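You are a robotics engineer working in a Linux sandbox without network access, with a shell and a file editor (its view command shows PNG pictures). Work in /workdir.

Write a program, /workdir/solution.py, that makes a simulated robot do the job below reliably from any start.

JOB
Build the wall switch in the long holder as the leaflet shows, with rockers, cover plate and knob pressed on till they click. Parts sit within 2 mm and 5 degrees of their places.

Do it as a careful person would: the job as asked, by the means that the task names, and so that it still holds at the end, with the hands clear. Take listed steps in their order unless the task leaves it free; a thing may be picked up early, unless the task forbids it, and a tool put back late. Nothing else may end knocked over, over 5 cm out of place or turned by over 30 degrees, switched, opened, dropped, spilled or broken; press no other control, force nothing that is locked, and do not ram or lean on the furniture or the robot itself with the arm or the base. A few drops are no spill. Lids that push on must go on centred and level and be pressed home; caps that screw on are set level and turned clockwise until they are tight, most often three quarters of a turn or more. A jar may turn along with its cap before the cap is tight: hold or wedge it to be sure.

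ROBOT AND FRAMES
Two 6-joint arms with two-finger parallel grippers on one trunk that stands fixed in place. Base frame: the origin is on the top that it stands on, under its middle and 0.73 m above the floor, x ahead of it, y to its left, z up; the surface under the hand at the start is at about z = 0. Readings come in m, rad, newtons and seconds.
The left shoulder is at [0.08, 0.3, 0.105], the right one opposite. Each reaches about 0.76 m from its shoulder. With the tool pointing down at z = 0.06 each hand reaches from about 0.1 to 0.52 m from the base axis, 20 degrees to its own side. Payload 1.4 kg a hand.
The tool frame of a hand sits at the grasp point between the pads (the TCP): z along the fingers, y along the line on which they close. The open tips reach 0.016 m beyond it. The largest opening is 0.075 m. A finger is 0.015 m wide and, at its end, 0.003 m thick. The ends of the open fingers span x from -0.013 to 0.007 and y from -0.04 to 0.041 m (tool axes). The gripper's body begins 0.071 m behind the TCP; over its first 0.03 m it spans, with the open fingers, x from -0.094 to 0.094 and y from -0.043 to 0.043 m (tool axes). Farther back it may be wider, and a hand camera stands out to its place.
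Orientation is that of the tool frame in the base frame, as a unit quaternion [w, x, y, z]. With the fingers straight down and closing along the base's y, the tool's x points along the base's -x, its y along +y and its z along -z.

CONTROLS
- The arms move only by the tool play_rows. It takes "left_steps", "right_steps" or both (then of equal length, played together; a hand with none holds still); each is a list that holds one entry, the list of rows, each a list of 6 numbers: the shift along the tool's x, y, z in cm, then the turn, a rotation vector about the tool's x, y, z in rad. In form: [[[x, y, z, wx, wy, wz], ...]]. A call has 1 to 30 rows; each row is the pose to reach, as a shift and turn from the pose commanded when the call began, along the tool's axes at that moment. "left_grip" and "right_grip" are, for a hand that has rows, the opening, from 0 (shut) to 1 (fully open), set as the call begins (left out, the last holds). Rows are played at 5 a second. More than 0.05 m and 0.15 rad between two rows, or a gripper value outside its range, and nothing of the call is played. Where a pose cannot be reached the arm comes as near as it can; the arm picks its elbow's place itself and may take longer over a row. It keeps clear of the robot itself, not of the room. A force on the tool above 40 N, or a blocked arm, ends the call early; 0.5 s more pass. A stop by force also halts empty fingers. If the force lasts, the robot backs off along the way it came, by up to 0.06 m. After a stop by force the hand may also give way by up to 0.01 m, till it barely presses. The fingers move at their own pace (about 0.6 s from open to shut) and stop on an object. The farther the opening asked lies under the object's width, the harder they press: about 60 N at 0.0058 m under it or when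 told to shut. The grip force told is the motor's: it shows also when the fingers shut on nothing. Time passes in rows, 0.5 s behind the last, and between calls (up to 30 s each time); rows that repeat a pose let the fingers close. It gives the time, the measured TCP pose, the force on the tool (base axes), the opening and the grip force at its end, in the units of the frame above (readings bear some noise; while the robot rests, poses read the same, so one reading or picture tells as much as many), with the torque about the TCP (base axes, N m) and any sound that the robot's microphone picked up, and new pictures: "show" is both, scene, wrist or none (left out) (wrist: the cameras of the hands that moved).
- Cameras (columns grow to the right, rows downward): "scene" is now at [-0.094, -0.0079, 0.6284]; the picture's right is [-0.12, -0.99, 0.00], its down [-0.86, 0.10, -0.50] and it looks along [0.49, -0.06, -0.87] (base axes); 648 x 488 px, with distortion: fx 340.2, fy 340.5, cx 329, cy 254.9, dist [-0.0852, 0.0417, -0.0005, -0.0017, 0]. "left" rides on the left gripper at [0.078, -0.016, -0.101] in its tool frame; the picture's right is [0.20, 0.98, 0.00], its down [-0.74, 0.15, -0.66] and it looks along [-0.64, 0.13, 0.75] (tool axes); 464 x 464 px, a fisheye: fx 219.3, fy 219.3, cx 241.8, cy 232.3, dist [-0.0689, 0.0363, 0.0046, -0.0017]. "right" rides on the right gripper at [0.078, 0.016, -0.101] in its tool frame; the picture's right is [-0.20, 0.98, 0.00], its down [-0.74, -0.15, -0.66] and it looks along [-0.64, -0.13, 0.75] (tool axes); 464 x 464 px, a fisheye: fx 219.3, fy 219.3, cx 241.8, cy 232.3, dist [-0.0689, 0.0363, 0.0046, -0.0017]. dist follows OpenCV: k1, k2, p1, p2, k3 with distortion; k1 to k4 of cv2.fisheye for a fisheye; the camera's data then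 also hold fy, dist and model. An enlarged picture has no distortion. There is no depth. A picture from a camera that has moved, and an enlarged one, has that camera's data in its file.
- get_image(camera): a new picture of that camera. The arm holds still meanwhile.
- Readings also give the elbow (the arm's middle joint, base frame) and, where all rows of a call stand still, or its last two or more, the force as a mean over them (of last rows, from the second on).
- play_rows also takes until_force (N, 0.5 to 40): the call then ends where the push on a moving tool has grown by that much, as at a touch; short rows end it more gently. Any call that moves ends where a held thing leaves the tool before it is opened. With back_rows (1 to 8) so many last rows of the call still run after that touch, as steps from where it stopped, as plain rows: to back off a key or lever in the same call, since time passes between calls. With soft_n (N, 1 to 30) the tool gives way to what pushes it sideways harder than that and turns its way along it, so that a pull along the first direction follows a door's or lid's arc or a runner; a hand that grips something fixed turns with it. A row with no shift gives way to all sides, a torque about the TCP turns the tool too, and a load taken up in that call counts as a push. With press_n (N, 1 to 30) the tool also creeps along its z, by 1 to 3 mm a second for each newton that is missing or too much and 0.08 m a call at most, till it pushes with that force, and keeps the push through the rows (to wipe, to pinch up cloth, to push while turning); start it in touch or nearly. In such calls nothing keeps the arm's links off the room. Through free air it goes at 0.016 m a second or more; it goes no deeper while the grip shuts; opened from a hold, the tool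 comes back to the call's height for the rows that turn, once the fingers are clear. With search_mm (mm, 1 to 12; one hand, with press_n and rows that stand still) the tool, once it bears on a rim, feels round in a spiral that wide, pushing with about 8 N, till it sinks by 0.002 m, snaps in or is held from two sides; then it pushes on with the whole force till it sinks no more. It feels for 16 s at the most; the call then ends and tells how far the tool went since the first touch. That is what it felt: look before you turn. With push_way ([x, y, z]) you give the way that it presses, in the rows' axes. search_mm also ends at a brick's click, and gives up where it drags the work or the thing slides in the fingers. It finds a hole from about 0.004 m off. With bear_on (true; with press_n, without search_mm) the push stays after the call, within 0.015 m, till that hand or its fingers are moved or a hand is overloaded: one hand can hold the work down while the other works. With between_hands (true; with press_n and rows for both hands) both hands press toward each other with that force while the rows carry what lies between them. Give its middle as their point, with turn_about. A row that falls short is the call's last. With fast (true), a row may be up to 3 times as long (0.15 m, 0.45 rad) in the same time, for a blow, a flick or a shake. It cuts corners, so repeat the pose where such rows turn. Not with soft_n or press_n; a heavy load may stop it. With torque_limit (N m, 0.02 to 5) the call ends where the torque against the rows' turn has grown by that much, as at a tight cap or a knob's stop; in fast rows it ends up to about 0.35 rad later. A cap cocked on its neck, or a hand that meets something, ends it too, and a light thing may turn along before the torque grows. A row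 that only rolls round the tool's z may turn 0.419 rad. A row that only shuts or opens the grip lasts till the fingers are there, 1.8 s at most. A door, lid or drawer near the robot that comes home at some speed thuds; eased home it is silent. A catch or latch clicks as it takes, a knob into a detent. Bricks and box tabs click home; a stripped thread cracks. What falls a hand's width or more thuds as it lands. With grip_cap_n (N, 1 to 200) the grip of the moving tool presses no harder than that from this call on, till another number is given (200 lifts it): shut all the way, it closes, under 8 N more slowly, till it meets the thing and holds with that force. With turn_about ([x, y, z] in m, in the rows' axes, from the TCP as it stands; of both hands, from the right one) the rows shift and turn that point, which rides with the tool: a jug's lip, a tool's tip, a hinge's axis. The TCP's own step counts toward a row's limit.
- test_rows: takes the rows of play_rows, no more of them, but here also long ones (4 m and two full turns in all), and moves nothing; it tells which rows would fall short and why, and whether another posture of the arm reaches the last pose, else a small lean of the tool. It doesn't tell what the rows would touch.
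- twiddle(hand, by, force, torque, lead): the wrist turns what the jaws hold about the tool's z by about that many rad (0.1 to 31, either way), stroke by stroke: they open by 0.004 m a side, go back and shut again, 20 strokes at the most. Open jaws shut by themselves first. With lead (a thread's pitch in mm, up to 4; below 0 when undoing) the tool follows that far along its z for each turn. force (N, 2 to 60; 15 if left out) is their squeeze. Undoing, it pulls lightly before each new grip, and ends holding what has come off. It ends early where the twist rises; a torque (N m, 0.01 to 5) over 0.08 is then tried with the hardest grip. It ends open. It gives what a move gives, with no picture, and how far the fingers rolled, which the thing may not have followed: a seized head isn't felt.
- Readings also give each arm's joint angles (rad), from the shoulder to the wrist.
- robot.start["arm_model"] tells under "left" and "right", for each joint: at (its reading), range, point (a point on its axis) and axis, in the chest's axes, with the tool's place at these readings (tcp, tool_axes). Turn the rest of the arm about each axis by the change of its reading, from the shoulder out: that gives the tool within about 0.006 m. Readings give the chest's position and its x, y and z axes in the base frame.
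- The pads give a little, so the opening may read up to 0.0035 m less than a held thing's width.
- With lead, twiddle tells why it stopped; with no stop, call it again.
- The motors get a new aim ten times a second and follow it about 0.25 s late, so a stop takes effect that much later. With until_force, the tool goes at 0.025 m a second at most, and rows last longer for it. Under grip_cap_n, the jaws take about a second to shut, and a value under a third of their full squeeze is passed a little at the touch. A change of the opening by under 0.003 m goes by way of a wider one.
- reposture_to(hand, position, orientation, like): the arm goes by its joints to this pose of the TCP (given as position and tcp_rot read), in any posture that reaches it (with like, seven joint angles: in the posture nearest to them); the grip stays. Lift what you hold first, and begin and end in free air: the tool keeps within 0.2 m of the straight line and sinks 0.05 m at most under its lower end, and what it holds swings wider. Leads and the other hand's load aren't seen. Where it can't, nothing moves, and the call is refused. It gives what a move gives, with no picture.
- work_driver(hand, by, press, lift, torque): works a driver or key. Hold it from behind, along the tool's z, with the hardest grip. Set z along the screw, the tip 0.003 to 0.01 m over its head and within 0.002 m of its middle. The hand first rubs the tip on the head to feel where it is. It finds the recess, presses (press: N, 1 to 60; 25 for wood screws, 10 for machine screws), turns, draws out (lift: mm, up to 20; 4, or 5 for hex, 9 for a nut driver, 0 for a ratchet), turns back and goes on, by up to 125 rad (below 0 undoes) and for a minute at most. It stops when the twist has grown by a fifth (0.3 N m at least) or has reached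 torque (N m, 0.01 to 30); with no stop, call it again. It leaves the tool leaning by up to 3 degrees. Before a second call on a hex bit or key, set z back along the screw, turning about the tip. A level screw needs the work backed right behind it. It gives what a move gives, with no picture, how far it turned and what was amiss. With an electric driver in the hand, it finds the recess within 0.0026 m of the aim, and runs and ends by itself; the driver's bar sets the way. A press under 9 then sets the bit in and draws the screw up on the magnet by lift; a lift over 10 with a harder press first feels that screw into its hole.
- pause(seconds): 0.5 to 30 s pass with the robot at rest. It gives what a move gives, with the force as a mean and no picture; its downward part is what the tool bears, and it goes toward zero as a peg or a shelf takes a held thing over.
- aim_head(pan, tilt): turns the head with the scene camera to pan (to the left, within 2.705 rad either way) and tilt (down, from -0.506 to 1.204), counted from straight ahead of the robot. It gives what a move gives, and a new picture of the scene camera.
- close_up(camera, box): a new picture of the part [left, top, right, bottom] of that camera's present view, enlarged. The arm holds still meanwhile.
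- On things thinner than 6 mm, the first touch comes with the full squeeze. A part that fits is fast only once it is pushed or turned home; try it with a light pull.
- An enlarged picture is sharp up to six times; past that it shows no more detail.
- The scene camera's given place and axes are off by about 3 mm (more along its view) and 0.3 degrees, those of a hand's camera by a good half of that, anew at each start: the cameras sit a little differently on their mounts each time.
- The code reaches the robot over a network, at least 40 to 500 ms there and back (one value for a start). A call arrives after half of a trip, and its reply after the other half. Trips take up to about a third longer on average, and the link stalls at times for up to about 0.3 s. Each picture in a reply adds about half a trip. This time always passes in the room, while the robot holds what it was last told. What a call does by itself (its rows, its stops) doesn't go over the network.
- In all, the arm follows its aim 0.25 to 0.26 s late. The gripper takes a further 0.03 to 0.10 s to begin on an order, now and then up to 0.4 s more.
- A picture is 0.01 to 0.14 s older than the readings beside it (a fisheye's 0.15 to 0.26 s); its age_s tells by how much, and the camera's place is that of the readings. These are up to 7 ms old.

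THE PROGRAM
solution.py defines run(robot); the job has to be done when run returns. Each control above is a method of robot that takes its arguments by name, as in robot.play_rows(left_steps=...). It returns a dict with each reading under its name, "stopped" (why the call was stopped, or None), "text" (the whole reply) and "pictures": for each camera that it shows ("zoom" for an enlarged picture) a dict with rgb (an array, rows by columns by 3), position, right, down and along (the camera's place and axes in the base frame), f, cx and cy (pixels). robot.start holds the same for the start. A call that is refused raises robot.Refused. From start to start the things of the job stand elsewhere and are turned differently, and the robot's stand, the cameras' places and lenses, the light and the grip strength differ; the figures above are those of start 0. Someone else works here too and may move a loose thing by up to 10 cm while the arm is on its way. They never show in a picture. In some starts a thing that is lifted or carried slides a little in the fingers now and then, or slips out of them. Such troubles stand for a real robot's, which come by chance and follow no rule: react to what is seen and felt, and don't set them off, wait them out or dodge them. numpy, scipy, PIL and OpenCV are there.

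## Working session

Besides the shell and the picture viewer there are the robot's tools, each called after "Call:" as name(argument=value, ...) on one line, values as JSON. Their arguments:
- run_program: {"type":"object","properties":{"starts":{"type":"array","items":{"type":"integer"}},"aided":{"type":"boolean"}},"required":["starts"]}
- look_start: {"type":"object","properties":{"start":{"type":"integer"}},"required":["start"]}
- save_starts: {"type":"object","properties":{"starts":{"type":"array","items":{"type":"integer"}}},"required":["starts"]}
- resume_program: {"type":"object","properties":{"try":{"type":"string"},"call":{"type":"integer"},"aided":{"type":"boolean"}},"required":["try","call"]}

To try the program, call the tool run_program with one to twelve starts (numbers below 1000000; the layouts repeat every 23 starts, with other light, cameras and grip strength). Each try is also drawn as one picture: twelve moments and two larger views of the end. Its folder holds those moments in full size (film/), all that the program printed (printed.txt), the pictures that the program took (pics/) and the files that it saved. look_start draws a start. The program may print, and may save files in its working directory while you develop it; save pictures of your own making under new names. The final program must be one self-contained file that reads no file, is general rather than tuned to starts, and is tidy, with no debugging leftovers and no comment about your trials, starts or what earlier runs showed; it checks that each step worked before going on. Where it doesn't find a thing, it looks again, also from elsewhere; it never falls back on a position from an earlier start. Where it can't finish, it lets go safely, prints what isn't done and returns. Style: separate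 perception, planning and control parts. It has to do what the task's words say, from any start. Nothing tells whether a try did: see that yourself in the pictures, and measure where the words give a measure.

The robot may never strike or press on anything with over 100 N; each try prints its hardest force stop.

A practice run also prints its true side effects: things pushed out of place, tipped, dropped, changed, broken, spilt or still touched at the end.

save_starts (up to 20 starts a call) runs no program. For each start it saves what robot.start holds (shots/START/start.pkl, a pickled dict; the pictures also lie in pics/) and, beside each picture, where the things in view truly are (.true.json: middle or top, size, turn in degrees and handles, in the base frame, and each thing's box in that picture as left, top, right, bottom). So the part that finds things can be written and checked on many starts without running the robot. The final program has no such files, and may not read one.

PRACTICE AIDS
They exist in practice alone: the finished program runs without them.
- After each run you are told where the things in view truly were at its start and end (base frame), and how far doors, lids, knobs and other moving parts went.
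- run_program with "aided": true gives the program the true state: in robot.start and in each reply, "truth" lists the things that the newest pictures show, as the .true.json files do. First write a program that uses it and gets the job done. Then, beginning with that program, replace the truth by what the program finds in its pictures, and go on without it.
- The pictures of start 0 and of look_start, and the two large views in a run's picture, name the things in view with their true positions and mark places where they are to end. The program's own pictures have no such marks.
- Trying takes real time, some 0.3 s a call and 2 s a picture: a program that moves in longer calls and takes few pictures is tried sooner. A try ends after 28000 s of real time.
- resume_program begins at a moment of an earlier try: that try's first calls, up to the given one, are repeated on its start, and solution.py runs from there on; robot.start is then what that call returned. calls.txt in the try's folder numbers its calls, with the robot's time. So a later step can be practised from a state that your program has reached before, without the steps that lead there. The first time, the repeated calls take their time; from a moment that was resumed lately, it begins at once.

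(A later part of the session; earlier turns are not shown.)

Call:
run_program(starts=[153,154,155,156,157,158,159,160,161,162,163,164])

```text
start 153: the program ran to its end; ended at 738 s after 372 calls; force stops 0; side effects: none; picture: runs/039_start153/film.png
truly, at the start (base frame, m): switch frame middle [0.187, 0.405, 0.006], turned 31.0 degrees; switch body middle [0.186, 0.127, 0.01], turned 78.0 degrees; contact slider middle [0.198, 0.318, 0.006], turned 3.0 degrees; switch body middle [0.145, -0.13, 0.01], turned -87.0 degrees; contact slider middle [0.249, 0.05, 0.006], turned -156.0 degrees; switch body middle [0.434, 0.247, 0.01], turned 93.0 degrees; contact slider middle [0.171, -0.066, 0.006], turned -100.0 degrees; dimmer module middle [0.452, -0.105, 0.015], turned 113.0 degrees; red rocker middle [0.352, 0.003, 0.006], turned 2.0 degrees; white rocker middle [0.356, 0.072, 0.006], turned 91.0 degrees; white rocker middle [0.429, 0.095, 0.006], turned -160.0 degrees; cover plate middle [0.364, 0.413, 0.004], turned 101.0 degrees; dimmer knob middle [0.289, -0.119, 0.008], turned -3.0 degrees; contact deck middle [0.37, -0.27, 0.008], turned -85.0 degrees; contact deck middle [0.465, -0.27, 0.008], turned -96.0 degrees; front plate middle [0.37, -0.39, 0.009], turned -95.0 degrees
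truly, at the end (base frame, m): switch frame middle [0.315, 0.195, 0.017], turned 90.0 degrees; switch body middle [0.315, 0.208, 0.024], turned -90.0 degrees; dimmer module middle [0.315, 0.157, 0.029], turned 90.0 degrees; red rocker middle [0.315, 0.233, 0.039], turned 90.0 degrees; white rocker middle [0.315, 0.208, 0.039], turned -90.0 degrees; white rocker middle [0.315, 0.183, 0.039], turned 90.0 degrees; cover plate middle [0.315, 0.195, 0.027], turned -90.0 degrees; dimmer knob middle [0.315, 0.157, 0.042], turned -4.0 degrees; rear plate middle [0.275, -0.39, 0.041], turned -86.0 degrees; contact deck middle [0.275, -0.27, 0.008], turned -93.0 degrees; front plate middle [0.37, -0.39, 0.009], turned -95.0 degrees; contact deck middle [0.37, -0.27, 0.008], turned -85.0 degrees; marking plate middle [0.465, -0.39, 0.004], turned -83.0 degrees; flat spindle middle [0.455, -0.68, 0.048], turned -90.0 degrees
The wall switch is built.

start 154: the program ran to its end; ended at 803 s after 403 calls; force stops 0; side effects: none; picture: runs/039_start154/film.png
truly, at the start (base frame, m): switch frame middle [0.198, 0.376, 0.006], turned 89.0 degrees; switch body middle [0.142, 0.22, 0.01], turned -111.0 degrees; contact slider middle [0.281, 0.062, 0.006], turned -43.0 degrees; switch body middle [0.38, -0.181, 0.01], turned 150.0 degrees; contact slider middle [0.33, 0.056, 0.006], turned -93.0 degrees; switch body middle [0.098, -0.034, 0.01], turned 53.0 degrees; contact slider middle [0.279, 0.349, 0.006], turned -14.0 degrees; dimmer module middle [0.219, -0.122, 0.015], turned -88.0 degrees; red rocker middle [0.098, 0.094, 0.006], turned 141.0 degrees; white rocker middle [0.27, -0.186, 0.006], turned 82.0 degrees; white rocker middle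 [0.18, 0.153, 0.006], turned -108.0 degrees; cover plate middle [0.294, 0.525, 0.004], turned -95.0 degrees; dimmer knob middle [0.425, 0.052, 0.008], turned -112.0 degrees; contact deck middle [0.37, -0.27, 0.008], turned -85.0 degrees; contact deck middle [0.465, -0.27, 0.008], turned -96.0 degrees; front plate middle [0.37, -0.39, 0.009], turned -95.0 degrees
truly, at the end (base frame, m): switch frame middle [0.315, 0.195, 0.017], turned 90.0 degrees; switch body middle [0.315, 0.183, 0.024], turned 90.0 degrees; contact slider middle [0.315, 0.207, 0.034], turned -180.0 degrees; contact slider middle [0.315, 0.183, 0.034], turned 0.0 degrees; contact slider middle [0.315, 0.232, 0.034], turned 0.0 degrees; dimmer module middle [0.314, 0.158, 0.029], turned -90.0 degrees; red rocker middle [0.314, 0.232, 0.039], turned -90.0 degrees; white rocker middle [0.315, 0.183, 0.039], turned 90.0 degrees; white rocker middle [0.315, 0.207, 0.039], turned 89.0 degrees; cover plate middle [0.315, 0.195, 0.027], turned -90.0 degrees; dimmer knob middle [0.314, 0.158, 0.042], turned -84.0 degrees; rear plate middle [0.275, -0.39, 0.041], turned -86.0 degrees; contact deck middle [0.275, -0.27, 0.008], turned -93.0 degrees; front plate middle [0.37, -0.39, 0.009], turned -95.0 degrees; contact deck middle [0.37, -0.27, 0.008], turned -85.0 degrees; marking plate middle [0.465, -0.39, 0.004], turned -83.0 degrees
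cover plate: the cover plate is not where it was seen
The wall switch is built.

start 155: the program ran to its end; ended at 935 s after 451 calls; force stops 0; side effects: none; picture: runs/039_start155/film.png
truly, at the start (base frame, m): switch frame middle [0.301, 0.341, 0.006], turned 83.0 degrees; switch body middle [0.173, -0.08, 0.01], turned 131.0 degrees; contact slider middle [0.373, 0.006, 0.006], turned -42.0 degrees; switch body middle [0.302, -0.154, 0.01], turned -27.0 degrees; contact slider middle [0.409, -0.207, 0.006], turned -82.0 degrees; switch body middle [0.432, -0.152, 0.01], turned 62.0 degrees; contact slider middle [0.419, 0.053, 0.006], turned -90.0 degrees; dimmer module middle [0.403, 0.116, 0.015], turned -178.0 degrees; red rocker middle [0.232, -0.037, 0.006], turned -170.0 degrees; white rocker middle [0.194, -0.138, 0.006], turned -5.0 degrees; white rocker middle [0.431, -0.039, 0.006], turned -60.0 degrees; cover plate middle [0.196, 0.198, 0.004], turned 67.0 degrees; dimmer knob middle [0.356, -0.119, 0.008], turned 139.0 degrees; contact deck middle [0.37, -0.32, 0.008], turned -85.0 degrees; contact deck middle [0.465, -0.32, 0.008], turned -96.0 degrees; contact deck middle [0.275, -0.32, 0.008], turned -93.0 degrees
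truly, at the end (base frame, m): switch frame middle [0.315, 0.145, 0.017], turned 90.0 degrees; contact slider middle [0.315, 0.158, 0.034], turned 180.0 degrees; switch body middle [0.315, 0.133, 0.024], turned 90.0 degrees; contact slider middle [0.315, 0.183, 0.034], turned 180.0 degrees; dimmer module middle [0.315, 0.108, 0.029], turned 90.0 degrees; red rocker middle [0.315, 0.183, 0.039], turned 90.0 degrees; white rocker middle [0.315, 0.158, 0.039], turned 90.0 degrees; white rocker middle [0.315, 0.133, 0.039], turned -89.0 degrees; cover plate middle [0.315, 0.145, 0.027], turned 90.0 degrees; dimmer knob middle [0.315, 0.108, 0.042], turned -71.0 degrees; rear plate middle [0.275, -0.44, 0.041], turned -86.0 degrees; contact deck middle [0.275, -0.32, 0.008], turned -93.0 degrees; front plate middle [0.37, -0.44, 0.009], turned -95.0 degrees; contact deck middle [0.37, -0.32, 0.008], turned -85.0 degrees; marking plate middle [0.465, -0.44, 0.004], turned -83.0 degrees; contact deck middle [0.465, -0.32, 0.008], turned -96.0 degrees
contact slider: the contact slider is not where it was seen
contact slider: the right arm was stopped: stopped in row 11 (right hand): the held thing left the tool; the commanded pose is now the measured one
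The wall switch is built.

start 156: the program ran to its end; ended at 654 s after 366 calls; force stops 0; side effects: none; picture: runs/039_start156/film.png
truly, at the start (base frame, m): switch frame middle [0.223, 0.241, 0.006], turned 102.0 degrees; switch body middle [0.322, -0.193, 0.01], turned 160.0 degrees; contact slider middle [0.399, -0.204, 0.006], turned 52.0 degrees; switch body middle [0.184, 0.117, 0.01], turned 117.0 degrees; contact slider middle [0.367, -0.36, 0.006], turned 146.0 degrees; switch body middle [0.207, -0.315, 0.01], turned 35.0 degrees; contact slider middle [0.113, -0.036, 0.006], turned 52.0 degrees; dimmer module middle [0.473, -0.384, 0.015], turned -99.0 degrees; red rocker middle [0.404, -0.092, 0.006], turned -29.0 degrees; white rocker middle [0.227, -0.237, 0.006], turned -52.0 degrees; white rocker middle [0.363, -0.287, 0.006], turned 69.0 degrees; cover plate middle [0.371, 0.304, 0.004], turned -172.0 degrees; dimmer knob middle [0.239, 0.089, 0.008], turned 114.0 degrees; contact deck middle [0.37, -0.47, 0.008], turned -85.0 degrees; contact deck middle [0.465, -0.47, 0.008], turned -96.0 degrees; contact deck middle [0.275, -0.47, 0.008], turned -93.0 degrees
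truly, at the end (base frame, m): switch frame middle [0.315, -0.005, 0.017], turned 90.0 degrees; switch body middle [0.315, -0.018, 0.024], turned -90.0 degrees; dimmer module middle [0.316, -0.043, 0.029], turned -90.0 degrees; red rocker middle [0.316, 0.032, 0.039], turned 90.0 degrees; white rocker middle [0.316, 0.007, 0.039], turned 90.0 degrees; white rocker middle [0.315, -0.018, 0.039], turned 90.0 degrees; cover plate middle [0.315, -0.005, 0.027], turned 90.0 degrees; dimmer knob middle [0.316, -0.043, 0.042], turned -126.0 degrees; contact deck middle [0.275, -0.47, 0.008], turned -93.0 degrees; rear plate middle [0.275, -0.59, 0.041], turned -86.0 degrees; contact deck middle [0.37, -0.47, 0.008], turned -85.0 degrees; front plate middle [0.37, -0.59, 0.009], turned -95.0 degrees; contact deck middle [0.465, -0.47, 0.008], turned -96.0 degrees; marking plate middle [0.465, -0.59, 0.004], turned -83.0 degrees
The wall switch is built.

start 157: the program ran to its end; ended at 714 s after 387 calls; force stops 0; side effects: none; picture: runs/039_start157/film.png
truly, at the start (base frame, m): switch frame middle [0.2, 0.485, 0.006], turned -31.0 degrees; switch body middle [0.45, 0.246, 0.01], turned -140.0 degrees; contact slider middle [0.104, -0.013, 0.006], turned 21.0 degrees; switch body middle [0.567, -0.103, 0.01], turned -123.0 degrees; contact slider middle [0.224, 0.139, 0.006], turned -84.0 degrees; switch body middle [0.45, 0.128, 0.01], turned -24.0 degrees; contact slider middle [0.327, -0.177, 0.006], turned -146.0 degrees; dimmer module middle [0.111, 0.039, 0.015], turned -124.0 degrees; red rocker middle [0.206, 0.291, 0.006], turned -100.0 degrees; white rocker middle [0.33, 0.02, 0.006], turned 72.0 degrees; white rocker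 middle [0.399, 0.232, 0.006], turned 8.0 degrees; cover plate middle [0.355, 0.505, 0.004], turned -133.0 degrees; dimmer knob middle [0.226, -0.087, 0.008], turned 173.0 degrees; contact deck middle [0.37, -0.27, 0.008], turned -85.0 degrees; contact deck middle [0.465, -0.27, 0.008], turned -96.0 degrees; front plate middle [0.37, -0.39, 0.009], turned -95.0 degrees
truly, at the end (base frame, m): switch frame middle [0.315, 0.195, 0.017], turned 90.0 degrees; switch body middle [0.315, 0.208, 0.024], turned 90.0 degrees; switch body middle [0.315, 0.183, 0.024], turned -90.0 degrees; switch body middle [0.314, 0.233, 0.024], turned 90.0 degrees; dimmer module middle [0.314, 0.157, 0.029], turned -90.0 degrees; red rocker middle [0.314, 0.233, 0.039], turned 90.0 degrees; white rocker middle [0.315, 0.183, 0.039], turned 90.0 degrees; white rocker middle [0.315, 0.208, 0.039], turned 90.0 degrees; cover plate middle [0.315, 0.195, 0.027], turned -90.0 degrees; dimmer knob middle [0.314, 0.157, 0.042], turned -95.0 degrees; rear plate middle [0.275, -0.39, 0.041], turned -86.0 degrees; contact deck middle [0.275, -0.27, 0.008], turned -93.0 degrees; front plate middle [0.37, -0.39, 0.009], turned -95.0 degrees; contact deck middle [0.37, -0.27, 0.008], turned -85.0 degrees; marking plate middle [0.465, -0.39, 0.004], turned -83.0 degrees; flat spindle middle [0.455, -0.68, 0.048], turned -90.0 degrees
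dimmer module: the dimmer module is not where it was seen
The wall switch is built.

start 158: the program ran to its end; ended at 590 s after 347 calls; force stops 0; side effects: none; picture: runs/039_start158/film.png
truly, at the start (base frame, m): switch frame middle [0.161, 0.079, 0.006], turned -7.0 degrees; switch body middle [0.2, -0.166, 0.01], turned -163.0 degrees; contact slider middle [0.406, 0.175, 0.006], turned -173.0 degrees; switch body middle [0.35, -0.054, 0.01], turned 27.0 degrees; contact slider middle [0.426, 0.027, 0.006], turned 73.0 degrees; switch body middle [0.432, -0.202, 0.01], turned 49.0 degrees; contact slider middle [0.353, -0.219, 0.006], turned -158.0 degrees; dimmer module middle [0.253, -0.058, 0.015], turned 11.0 degrees; red rocker middle [0.149, -0.211, 0.006], turned 16.0 degrees; white rocker middle [0.118, -0.009, 0.006], turned 65.0 degrees; white rocker middle [0.42, 0.127, 0.006], turned -57.0 degrees; cover plate middle [0.353, 0.303, 0.004], turned 147.0 degrees; dimmer knob middle [0.178, -0.005, 0.008], turned 100.0 degrees; contact deck middle [0.37, -0.37, 0.008], turned -85.0 degrees; contact deck middle [0.465, -0.37, 0.008], turned -96.0 degrees; contact deck middle [0.275, -0.37, 0.008], turned -93.0 degrees
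truly, at the end (base frame, m): switch frame middle [0.315, 0.095, 0.017], turned -90.0 degrees; switch body middle [0.315, 0.107, 0.024], turned -90.0 degrees; contact slider middle [0.315, 0.132, 0.034], turned -180.0 degrees; contact slider middle [0.315, 0.107, 0.034], turned 0.0 degrees; dimmer module middle [0.315, 0.057, 0.029], turned 90.0 degrees; red rocker middle [0.315, 0.132, 0.039], turned 90.0 degrees; white rocker middle [0.316, 0.082, 0.039], turned 90.0 degrees; white rocker middle [0.315, 0.107, 0.039], turned -90.0 degrees; cover plate middle [0.315, 0.095, 0.027], turned 90.0 degrees; dimmer knob middle [0.315, 0.057, 0.042], turned -169.0 degrees; rear plate middle [0.275, -0.49, 0.041], turned -86.0 degrees; contact deck middle [0.275, -0.37, 0.008], turned -93.0 degrees; front plate middle [0.37, -0.49, 0.009], turned -95.0 degrees; contact deck middle [0.37, -0.37, 0.008], turned -85.0 degrees; marking plate middle [0.465, -0.49, 0.004], turned -83.0 degrees; contact deck middle [0.465, -0.37, 0.008], turned -96.0 degrees
The wall switch is built.

start 159: the program ran to its end; ended at 721 s after 412 calls; force stops 0; side effects: none; picture: runs/039_start159/film.png
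truly, at the start (base frame, m): switch frame middle [0.093, 0.093, 0.006], turned -179.0 degrees; switch body middle [0.452, -0.449, 0.01], turned 79.0 degrees; contact slider middle [0.155, -0.044, 0.006], turned -99.0 degrees; switch body middle [0.175, -0.441, 0.01], turned -145.0 degrees; switch body middle [0.214, -0.014, 0.01], turned -145.0 degrees; contact slider middle [0.409, -0.327, 0.006], turned -72.0 degrees; dimmer module middle [0.299, -0.371, 0.015], turned 8.0 degrees; red rocker middle [0.317, -0.252, 0.006], turned 85.0 degrees; white rocker middle [0.243, -0.209, 0.006], turned -158.0 degrees; white rocker middle [0.16, -0.217, 0.006], turned -138.0 degrees; cover plate middle [0.374, 0.183, 0.004], turned -135.0 degrees; dimmer knob middle [0.205, -0.135, 0.008], turned -27.0 degrees; wall switch leaflet middle [0.568, -0.122, 0.133], turned -85.0 degrees; contact deck middle [0.37, -0.57, 0.008], turned -85.0 degrees; contact deck middle [0.465, -0.57, 0.008], turned -96.0 degrees; contact deck middle [0.275, -0.57, 0.008], turned -93.0 degrees
truly, at the end (base frame, m): switch frame middle [0.315, -0.105, 0.017], turned -90.0 degrees; switch body middle [0.315, -0.118, 0.024], turned -90.0 degrees; dimmer module middle [0.315, -0.142, 0.029], turned 90.0 degrees; red rocker middle [0.315, -0.068, 0.039], turned -91.0 degrees; white rocker middle [0.315, -0.093, 0.039], turned -90.0 degrees; white rocker middle [0.315, -0.118, 0.039], turned -90.0 degrees; cover plate middle [0.315, -0.105, 0.027], turned 90.0 degrees; dimmer knob middle [0.315, -0.142, 0.042], turned 124.0 degrees; contact deck middle [0.275, -0.57, 0.008], turned -93.0 degrees; rear plate middle [0.275, -0.69, 0.041], turned -86.0 degrees; contact deck middle [0.37,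 -0.57, 0.008], turned -85.0 degrees; front plate middle [0.37, -0.69, 0.009], turned -95.0 degrees; contact deck middle [0.465, -0.57, 0.008], turned -96.0 degrees; marking plate middle [0.465, -0.69, 0.004], turned -83.0 degrees
switch frame: the switch frame has shifted too far in the fingers
The wall switch is built.

start 160: the program ran to its end; ended at 659 s after 390 calls; force stops 0; side effects: none; picture: runs/039_start160/film.png
truly, at the start (base frame, m): switch frame middle [0.232, 0.34, 0.006], turned -25.0 degrees; switch body middle [0.205, 0.082, 0.01], turned 16.0 degrees; contact slider middle [0.203, 0.011, 0.006], turned 76.0 degrees; switch body middle [0.107, 0.055, 0.01], turned -71.0 degrees; contact slider middle [0.315, 0.008, 0.006], turned -155.0 degrees; switch body middle [0.527, -0.075, 0.01], turned -104.0 degrees; contact slider middle [0.347, -0.086, 0.006], turned 33.0 degrees; dimmer module middle [0.171, 0.142, 0.015], turned -159.0 degrees; red rocker middle [0.292, -0.201, 0.006], turned -105.0 degrees; white rocker middle [0.283, -0.092, 0.006], turned -108.0 degrees; white rocker middle [0.445, 0.017, 0.006], turned 170.0 degrees; cover plate middle [0.385, 0.419, 0.004], turned -52.0 degrees; dimmer knob middle [0.1, -0.117, 0.008], turned -3.0 degrees; contact deck middle [0.37, -0.32, 0.008], turned -85.0 degrees; contact deck middle [0.465, -0.32, 0.008], turned -96.0 degrees; contact deck middle [0.275, -0.32, 0.008], turned -93.0 degrees
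truly, at the end (base frame, m): switch frame middle [0.315, 0.145, 0.017], turned -90.0 degrees; switch body middle [0.314, 0.158, 0.024], turned -90.0 degrees; contact slider middle [0.314, 0.158, 0.034], turned -180.0 degrees; switch body middle [0.314, 0.133, 0.024], turned -90.0 degrees; dimmer module middle [0.315, 0.108, 0.029], turned -90.0 degrees; red rocker middle [0.314, 0.183, 0.039], turned -90.0 degrees; white rocker middle [0.314, 0.158, 0.039], turned -89.0 degrees; white rocker middle [0.314, 0.133, 0.039], turned 91.0 degrees; cover plate middle [0.315, 0.145, 0.027], turned -90.0 degrees; dimmer knob middle [0.315, 0.108, 0.042], turned 88.0 degrees; rear plate middle [0.275, -0.44, 0.041], turned -86.0 degrees; contact deck middle [0.275, -0.32, 0.008], turned -93.0 degrees; front plate middle [0.37, -0.44, 0.009], turned -95.0 degrees; contact deck middle [0.37, -0.32, 0.008], turned -85.0 degrees; marking plate middle [0.465, -0.44, 0.004], turned -83.0 degrees; contact deck middle [0.465, -0.32, 0.008], turned -96.0 degrees
switch body: the switch body is not where it was seen
The wall switch is built.

start 161: the program ran to its end; ended at 852 s after 405 calls; force stops 0; side effects: none; picture: runs/039_start161/film.png
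truly, at the start (base frame, m): switch frame middle [0.132, 0.119, 0.006], turned -91.0 degrees; switch body middle [0.206, -0.08, 0.01], turned -129.0 degrees; contact slider middle [0.205, -0.167, 0.006], turned 99.0 degrees; switch body middle [0.237, 0.099, 0.01], turned 144.0 degrees; contact slider middle [0.431, -0.345, 0.006], turned 171.0 degrees; switch body middle [0.148, -0.259, 0.01], turned -5.0 degrees; contact slider middle [0.422, -0.102, 0.006], turned -59.0 degrees; dimmer module middle [0.408, 0.064, 0.015], turned 163.0 degrees; red rocker middle [0.323, -0.252, 0.006], turned 119.0 degrees; white rocker middle [0.399, -0.242, 0.006], turned 116.0 degrees; white rocker middle [0.211, -0.345, 0.006], turned 20.0 degrees; cover plate middle [0.363, 0.182, 0.004], turned 81.0 degrees; dimmer knob middle [0.332, -0.178, 0.008], turned 77.0 degrees; contact deck middle [0.37, -0.47, 0.008], turned -85.0 degrees; contact deck middle [0.465, -0.47, 0.008], turned -96.0 degrees; contact deck middle [0.275, -0.47, 0.008], turned -93.0 degrees
truly, at the end (base frame, m): switch frame middle [0.315, -0.005, 0.017], turned -90.0 degrees; switch body middle [0.315, 0.032, 0.024], turned 90.0 degrees; switch body middle [0.316, -0.018, 0.024], turned -90.0 degrees; contact slider middle [0.315, 0.032, 0.034], turned 1.0 degrees; dimmer module middle [0.316, -0.043, 0.029], turned 90.0 degrees; red rocker middle [0.315, 0.032, 0.039], turned -90.0 degrees; white rocker middle [0.315, 0.007, 0.039], turned -89.0 degrees; white rocker middle [0.316, -0.018, 0.039], turned -90.0 degrees; cover plate middle [0.315, -0.005, 0.027], turned 90.0 degrees; dimmer knob middle [0.316, -0.043, 0.042], turned -129.0 degrees; contact deck middle [0.275, -0.47, 0.008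], turned -93.0 degrees; rear plate middle [0.275, -0.59, 0.041], turned -86.0 degrees; contact deck middle [0.37, -0.47, 0.008], turned -85.0 degrees; front plate middle [0.37, -0.59, 0.009], turned -95.0 degrees; contact deck middle [0.465, -0.47, 0.008], turned -96.0 degrees; marking plate middle [0.465, -0.59, 0.004], turned -83.0 degrees
switch frame: the switch frame is not where it was seen
The wall switch is built.

start 162: the program ran to its end; ended at 642 s after 360 calls; force stops 0; side effects: none; picture: runs/039_start162/film.png
truly, at the start (base frame, m): switch frame middle [0.176, 0.229, 0.006], turned -11.0 degrees; switch body middle [0.4, -0.168, 0.01], turned 124.0 degrees; contact slider middle [0.198, 0.014, 0.006], turned -135.0 degrees; switch body middle [0.333, -0.034, 0.01], turned -63.0 degrees; contact slider middle [0.31, -0.256, 0.006], turned 89.0 degrees; switch body middle [0.142, 0.057, 0.01], turned 52.0 degrees; contact slider middle [0.293, -0.102, 0.006], turned 117.0 degrees; dimmer module middle [0.483, -0.24, 0.015], turned -107.0 degrees; red rocker middle [0.222, 0.072, 0.006], turned 20.0 degrees; white rocker middle [0.198, -0.199, 0.006], turned -140.0 degrees; white rocker middle [0.45, 0.008, 0.006], turned -178.0 degrees; cover plate middle [0.348, 0.311, 0.004], turned -91.0 degrees; dimmer knob middle [0.235, -0.09, 0.008], turned 19.0 degrees; contact deck middle [0.37, -0.37, 0.008], turned -85.0 degrees; contact deck middle [0.465, -0.37, 0.008], turned -96.0 degrees; contact deck middle [0.275, -0.37, 0.008], turned -93.0 degrees
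truly, at the end (base frame, m): switch frame middle [0.315, 0.095, 0.017], turned -90.0 degrees; switch body middle [0.316, 0.108, 0.024], turned -90.0 degrees; switch body middle [0.316, 0.132, 0.024], turned -90.0 degrees; dimmer module middle [0.316, 0.057, 0.029], turned -90.0 degrees; red rocker middle [0.316, 0.132, 0.039], turned 89.0 degrees; white rocker middle [0.316, 0.083, 0.039], turned 90.0 degrees; white rocker middle [0.316, 0.108, 0.039], turned 90.0 degrees; cover plate middle [0.315, 0.095, 0.027], turned -90.0 degrees; dimmer knob middle [0.316, 0.057, 0.042], turned 110.0 degrees; rear plate middle [0.275, -0.49, 0.041], turned -86.0 degrees; contact deck middle [0.275, -0.37, 0.008], turned -93.0 degrees; front plate middle [0.37, -0.49, 0.009], turned -95.0 degrees; contact deck middle [0.37, -0.37, 0.008], turned -85.0 degrees; marking plate middle [0.465, -0.49, 0.004], turned -83.0 degrees; contact deck middle [0.465, -0.37, 0.008], turned -96.0 degrees
The wall switch is built.

start 163: the program ran to its end; ended at 751 s after 381 calls; force stops 0; side effects: none; picture: runs/039_start163/film.png
truly, at the start (base frame, m): switch frame middle [0.103, -0.114, 0.006], turned -41.0 degrees; switch body middle [0.323, -0.282, 0.01], turned 151.0 degrees; contact slider middle [0.4, -0.037, 0.006], turned 165.0 degrees; switch body middle [0.472, -0.478, 0.01], turned -82.0 degrees; contact slider middle [0.169, -0.28, 0.006], turned -164.0 degrees; switch body middle [0.295, -0.481, 0.01], turned 28.0 degrees; contact slider middle [0.487, -0.134, 0.006], turned 108.0 degrees; dimmer module middle [0.544, -0.181, 0.015], turned -81.0 degrees; red rocker middle [0.412, -0.117, 0.006], turned -35.0 degrees; white rocker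 middle [0.614, -0.282, 0.006], turned 84.0 degrees; white rocker middle [0.451, -0.276, 0.006], turned 38.0 degrees; cover plate middle [0.181, 0.049, 0.004], turned -75.0 degrees; dimmer knob middle [0.156, -0.224, 0.008], turned 21.0 degrees; wall switch leaflet middle [0.493, 0.077, 0.133], turned -48.0 degrees; contact deck middle [0.598, -0.491, 0.008], turned -48.0 degrees; contact deck middle [0.665, -0.424, 0.008], turned -40.0 degrees
truly, at the end (base frame, m): switch frame middle [0.297, -0.135, 0.017], turned -45.0 degrees; contact slider middle [0.271, -0.109, 0.034], turned -135.0 degrees; switch body middle [0.306, -0.144, 0.024], turned 135.0 degrees; switch body middle [0.271, -0.108, 0.024], turned -45.0 degrees; contact slider middle [0.288, -0.126, 0.034], turned -135.0 degrees; dimmer module middle [0.324, -0.161, 0.029], turned 135.0 degrees; red rocker middle [0.271, -0.108, 0.039], turned 135.0 degrees; white rocker middle [0.306, -0.144, 0.039], turned 135.0 degrees; white rocker middle [0.288, -0.126, 0.039], turned 134.0 degrees; cover plate middle [0.297, -0.135, 0.027], turned -45.0 degrees; dimmer knob middle [0.324, -0.161, 0.042], turned 66.0 degrees; wall switch leaflet middle [0.493, 0.077, 0.133], turned -48.0 degrees
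The wall switch is built.

start 164: the program ran to its end; ended at 1239 s after 415 calls; force stops 1, the hardest at 50 N; side effects: none; picture: runs/039_start164/film.png
truly, at the start (base frame, m): switch frame middle [0.164, 0.203, 0.006], turned -4.0 degrees; switch body middle [0.216, -0.01, 0.01], turned 139.0 degrees; contact slider middle [0.289, -0.183, 0.006], turned 8.0 degrees; switch body middle [0.443, -0.326, 0.01], turned -152.0 degrees; contact slider middle [0.213, -0.158, 0.006], turned 158.0 degrees; switch body middle [0.16, -0.223, 0.01], turned 173.0 degrees; contact slider middle [0.348, -0.145, 0.006], turned 170.0 degrees; dimmer module middle [0.419, -0.106, 0.015], turned -8.0 degrees; red rocker middle [0.09, -0.096, 0.006], turned 174.0 degrees; white rocker middle [0.177, 0.104, 0.006], turned -116.0 degrees; white rocker middle [0.421, 0.048, 0.006], turned 179.0 degrees; cover plate middle [0.356, 0.194, 0.004], turned -132.0 degrees; dimmer knob middle [0.236, -0.201, 0.008], turned -78.0 degrees; contact deck middle [0.37, -0.47, 0.008], turned -85.0 degrees; contact deck middle [0.465, -0.47, 0.008], turned -96.0 degrees; contact deck middle [0.275, -0.47, 0.008], turned -93.0 degrees
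truly, at the end (base frame, m): switch frame middle [0.315, -0.005, 0.017], turned 90.0 degrees; switch body middle [0.315, -0.017, 0.024], turned -90.0 degrees; dimmer module middle [0.315, -0.042, 0.029], turned 90.0 degrees; red rocker middle [0.315, 0.033, 0.039], turned 90.0 degrees; white rocker middle [0.315, 0.008, 0.039], turned -90.0 degrees; white rocker middle [0.315, -0.017, 0.039], turned 91.0 degrees; cover plate middle [0.315, -0.005, 0.027], turned -90.0 degrees; dimmer knob middle [0.315, -0.042, 0.042], turned 75.0 degrees; contact deck middle [0.275, -0.47, 0.008], turned -93.0 degrees; rear plate middle [0.275, -0.59, 0.041], turned -86.0 degrees; contact deck middle [0.37, -0.47, 0.008], turned -85.0 degrees; front plate middle [0.37, -0.59, 0.009], turned -95.0 degrees; contact deck middle [0.465, -0.47, 0.008], turned -96.0 degrees; marking plate middle [0.465, -0.59, 0.004], turned -83.0 degrees
switch frame: the switch frame is not where it was seen
switch frame: the left arm was stopped: stopped in row 4 (left hand): the force on the tool passed its limit at 50 N (the readings are from after the stop); the commanded pose is now the measured one
switch frame: the left arm was stopped: stopped in row 5 (left hand): the held thing left the tool; the commanded pose is now the measured one
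switch frame: the left arm was stopped: stopped in row 16 (left hand): the held thing left the tool; the commanded pose is now the measured one
The wall switch is built.
```

View /workdir/runs/039_start164/film.png

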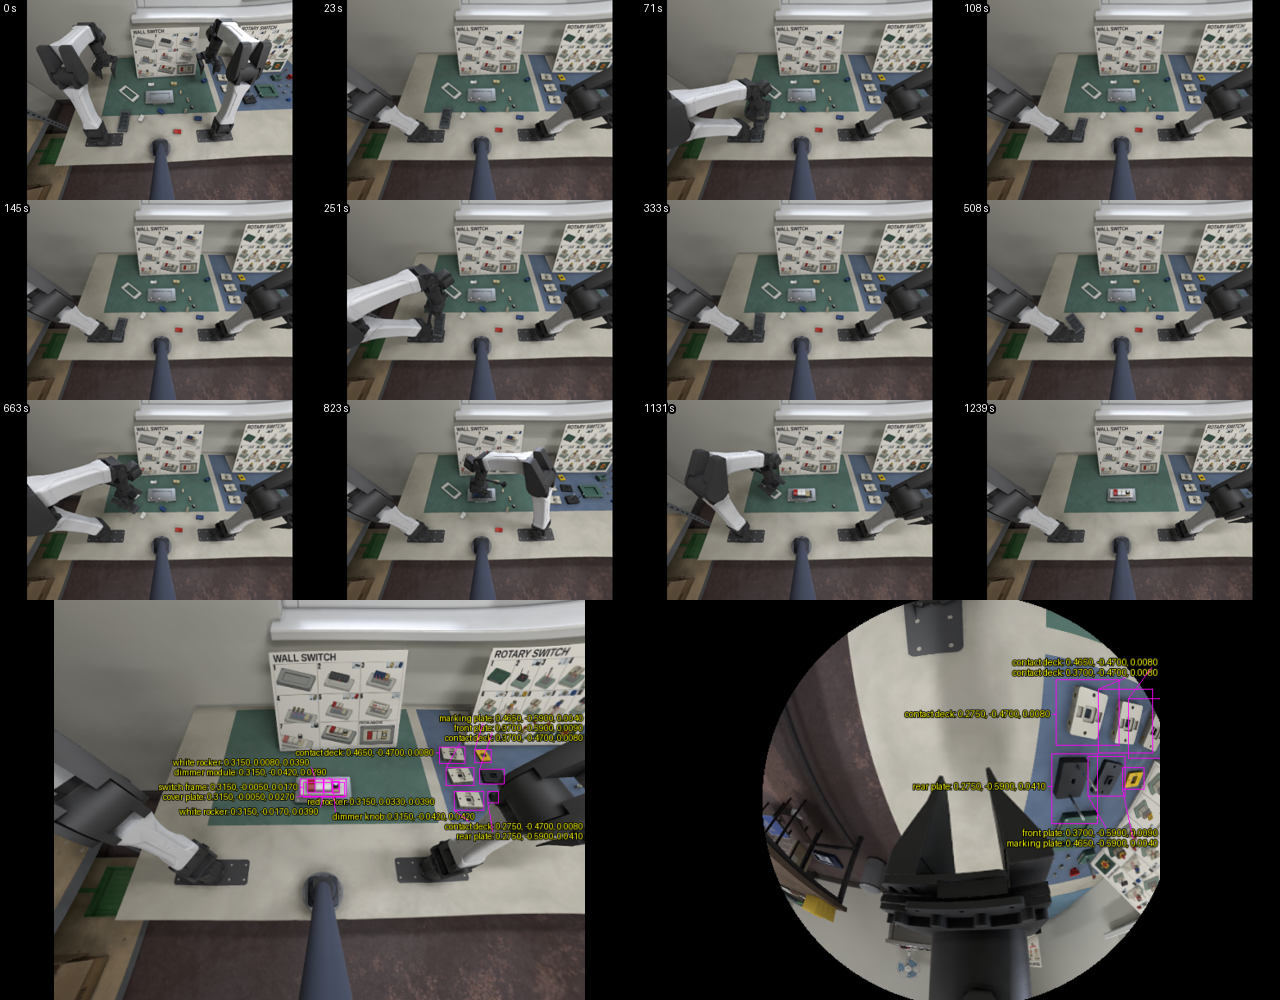

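```bash
cd /workdir && cp -r src snap/s13 && ls runs/039_start164 | head && ls runs/039_start164/pics | wc -l && sed -n 1,150p runs/039_start164/calls.txt | cut -c1-200
```

```text
calls.txt
film
film.png
pics
printed.txt
solution.py
382
1 1.7 s play_rows
2 2.0 s close_up
3 4.0 s play_rows
4 4.3 s close_up
5 5.9 s aim_head
6 7.1 s close_up
7 8.0 s close_up
8 12.6 s play_rows
9 16.4 s play_rows
10 17.8 s aim_head
11 18.9 s close_up
12 20.4 s close_up
13 21.0 s close_up
14 21.9 s close_up
15 23.0 s close_up
16 24.1 s close_up
17 25.2 s close_up
18 26.4 s close_up
19 27.6 s close_up
20 28.7 s close_up
21 29.8 s close_up
22 30.9 s close_up
23 32.1 s close_up
24 33.3 s close_up
25 40.5 s play_rows
26 40.8 s close_up
27 46.5 s play_rows
28 46.9 s close_up
29 50.5 s play_rows
30 50.8 s close_up
31 53.9 s play_rows
32 54.2 s close_up
33 63.6 s play_rows
34 64.0 s close_up
35 67.5 s play_rows
36 67.8 s close_up
37 70.6 s play_rows
38 70.9 s close_up
39 72.9 s play_rows
40 74.6 s play_rows
41 80.4 s play_rows
42 82.0 s play_rows
43 83.3 s play_rows
44 84.9 s play_rows
45 89.2 s play_rows
46 89.5 s close_up
47 98.7 s close_up
48 108.4 s close_up
49 117.6 s close_up
50 126.5 s close_up
51 135.4 s close_up
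52 144.5 s close_up
53 153.2 s close_up
54 161.9 s close_up
55 175.4 s play_rows
56 175.8 s close_up
57 210.3 s play_rows
58 210.6 s close_up
59 237.3 s close_up
60 240.8 s play_rows
61 241.1 s close_up
62 243.9 s play_rows
63 244.2 s close_up
64 246.2 s play_rows
65 247.7 s play_rows
66 249.5 s play_rows
67 251.2 s play_rows
68 252.5 s play_rows
69 254.2 s play_rows
70 258.7 s play_rows
71 259.0 s close_up
72 269.4 s close_up
73 279.4 s close_up
74 289.2 s close_up
75 299.5 s close_up
76 310.4 s close_up
77 321.6 s close_up
78 332.7 s close_up
79 342.2 s close_up
80 357.7 s play_rows
81 358.1 s close_up
82 394.0 s play_rows
83 394.4 s close_up
84 418.9 s close_up
85 421.9 s play_rows
86 422.2 s close_up
87 424.9 s play_rows
88 425.2 s close_up
89 427.3 s play_rows
90 428.7 s play_rows
91 432.8 s play_rows
92 434.2 s play_rows
93 435.4 s play_rows
94 437.1 s play_rows
95 440.9 s play_rows
96 441.3 s close_up
97 452.1 s close_up
98 463.6 s close_up
99 474.8 s close_up
100 485.4 s close_up
101 496.7 s close_up
102 508.1 s close_up
103 518.9 s close_up
104 528.5 s close_up
105 541.7 s play_rows
106 542.0 s close_up
107 577.5 s play_rows
108 577.9 s close_up
109 603.5 s close_up
110 607.1 s play_rows
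111 607.4 s close_up
112 610.2 s play_rows
113 610.5 s close_up
114 612.0 s play_rows
115 613.5 s play_rows
116 616.3 s play_rows
117 616.6 s close_up
118 618.8 s play_rows
119 620.1 s play_rows
120 623.3 s play_rows
121 624.9 s play_rows
122 626.6 s play_rows
123 633.7 s play_rows
124 637.8 s play_rows
125 638.0 s close_up
126 663.2 s close_up
127 666.9 s play_rows
128 667.2 s close_up
129 670.2 s play_rows
130 670.5 s close_up
131 672.5 s play_rows
132 673.9 s play_rows
133 677.6 s play_rows
134 677.9 s close_up
135 680.6 s play_rows
136 680.9 s close_up
137 683.7 s play_rows
138 684.0 s close_up
139 686.8 s play_rows
140 687.2 s close_up
141 690.3 s play_rows
142 690.7 s close_up
143 692.4 s play_rows
144 694.0 s play_rows
145 694.4 s close_up
146 699.7 s play_rows
147 700.0 s close_up
148 703.3 s play_rows
149 703.6 s close_up
150 706.3 s play_rows
```

```bash
cd /workdir && ls runs/039_start164/pics | grep png | sed -n 20,75p | tr '\n' ' '; cat dev/mont.py | head -30
```

```text
024_zoom.png 025_zoom.png 026_zoom.png 027_zoom.png 030_zoom.png 033_zoom.png 035_zoom.png 038_zoom.png 041_zoom.png 043_zoom.png 046_zoom.png 056_zoom.png 057_zoom.png 059_zoom.png 061_zoom.png 063_zoom.png 065_zoom.png 067_zoom.png 069_zoom.png 071_zoom.png 075_zoom.png 078_zoom.png 079_zoom.png 082_zoom.png 084_zoom.png 093_zoom.png 094_zoom.png 096_zoom.png 097_zoom.png 099_zoom.png 100_zoom.png 102_zoom.png 103_zoom.png 105_zoom.png 108_zoom.png 111_zoom.png 112_zoom.png 115_zoom.png 117_zoom.png 125_zoom.png 127_zoom.png 128_zoom.png 129_zoom.png 131_zoom.png 132_zoom.png 133_zoom.png 135_zoom.png 136_zoom.png 139_zoom.png 142_zoom.png 143_zoom.png 145_zoom.png 148_zoom.png 152_zoom.png 160_zoom.png 161_zoom.png import sys
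from PIL import Image
out=sys.argv[1]; cols=int(sys.argv[2]); fs=sys.argv[3:]
ims=[Image.open(f).convert('RGB') for f in fs]
W=max(i.width for i in ims);H=max(i.height for i in ims)
rows=(len(ims)+cols-1)//cols
im=Image.new('RGB',(W*cols,H*rows))
for i,m in enumerate(ims): im.paste(m,((i%cols)*W,(i//cols)*H))
im.save(out)
```

```bash
cd /workdir/runs/039_start164/pics && python /workdir/dev/mont.py /workdir/dev/m.png 4 033_zoom.png 035_zoom.png 038_zoom.png 041_zoom.png 043_zoom.png 046_zoom.png 056_zoom.png 075_zoom.png 078_zoom.png 082_zoom.png 084_zoom.png 108_zoom.png && python -c "
from PIL import Image; print(Image.open('/workdir/dev/m.png').size)"
```

```text
(2592, 1464)
```

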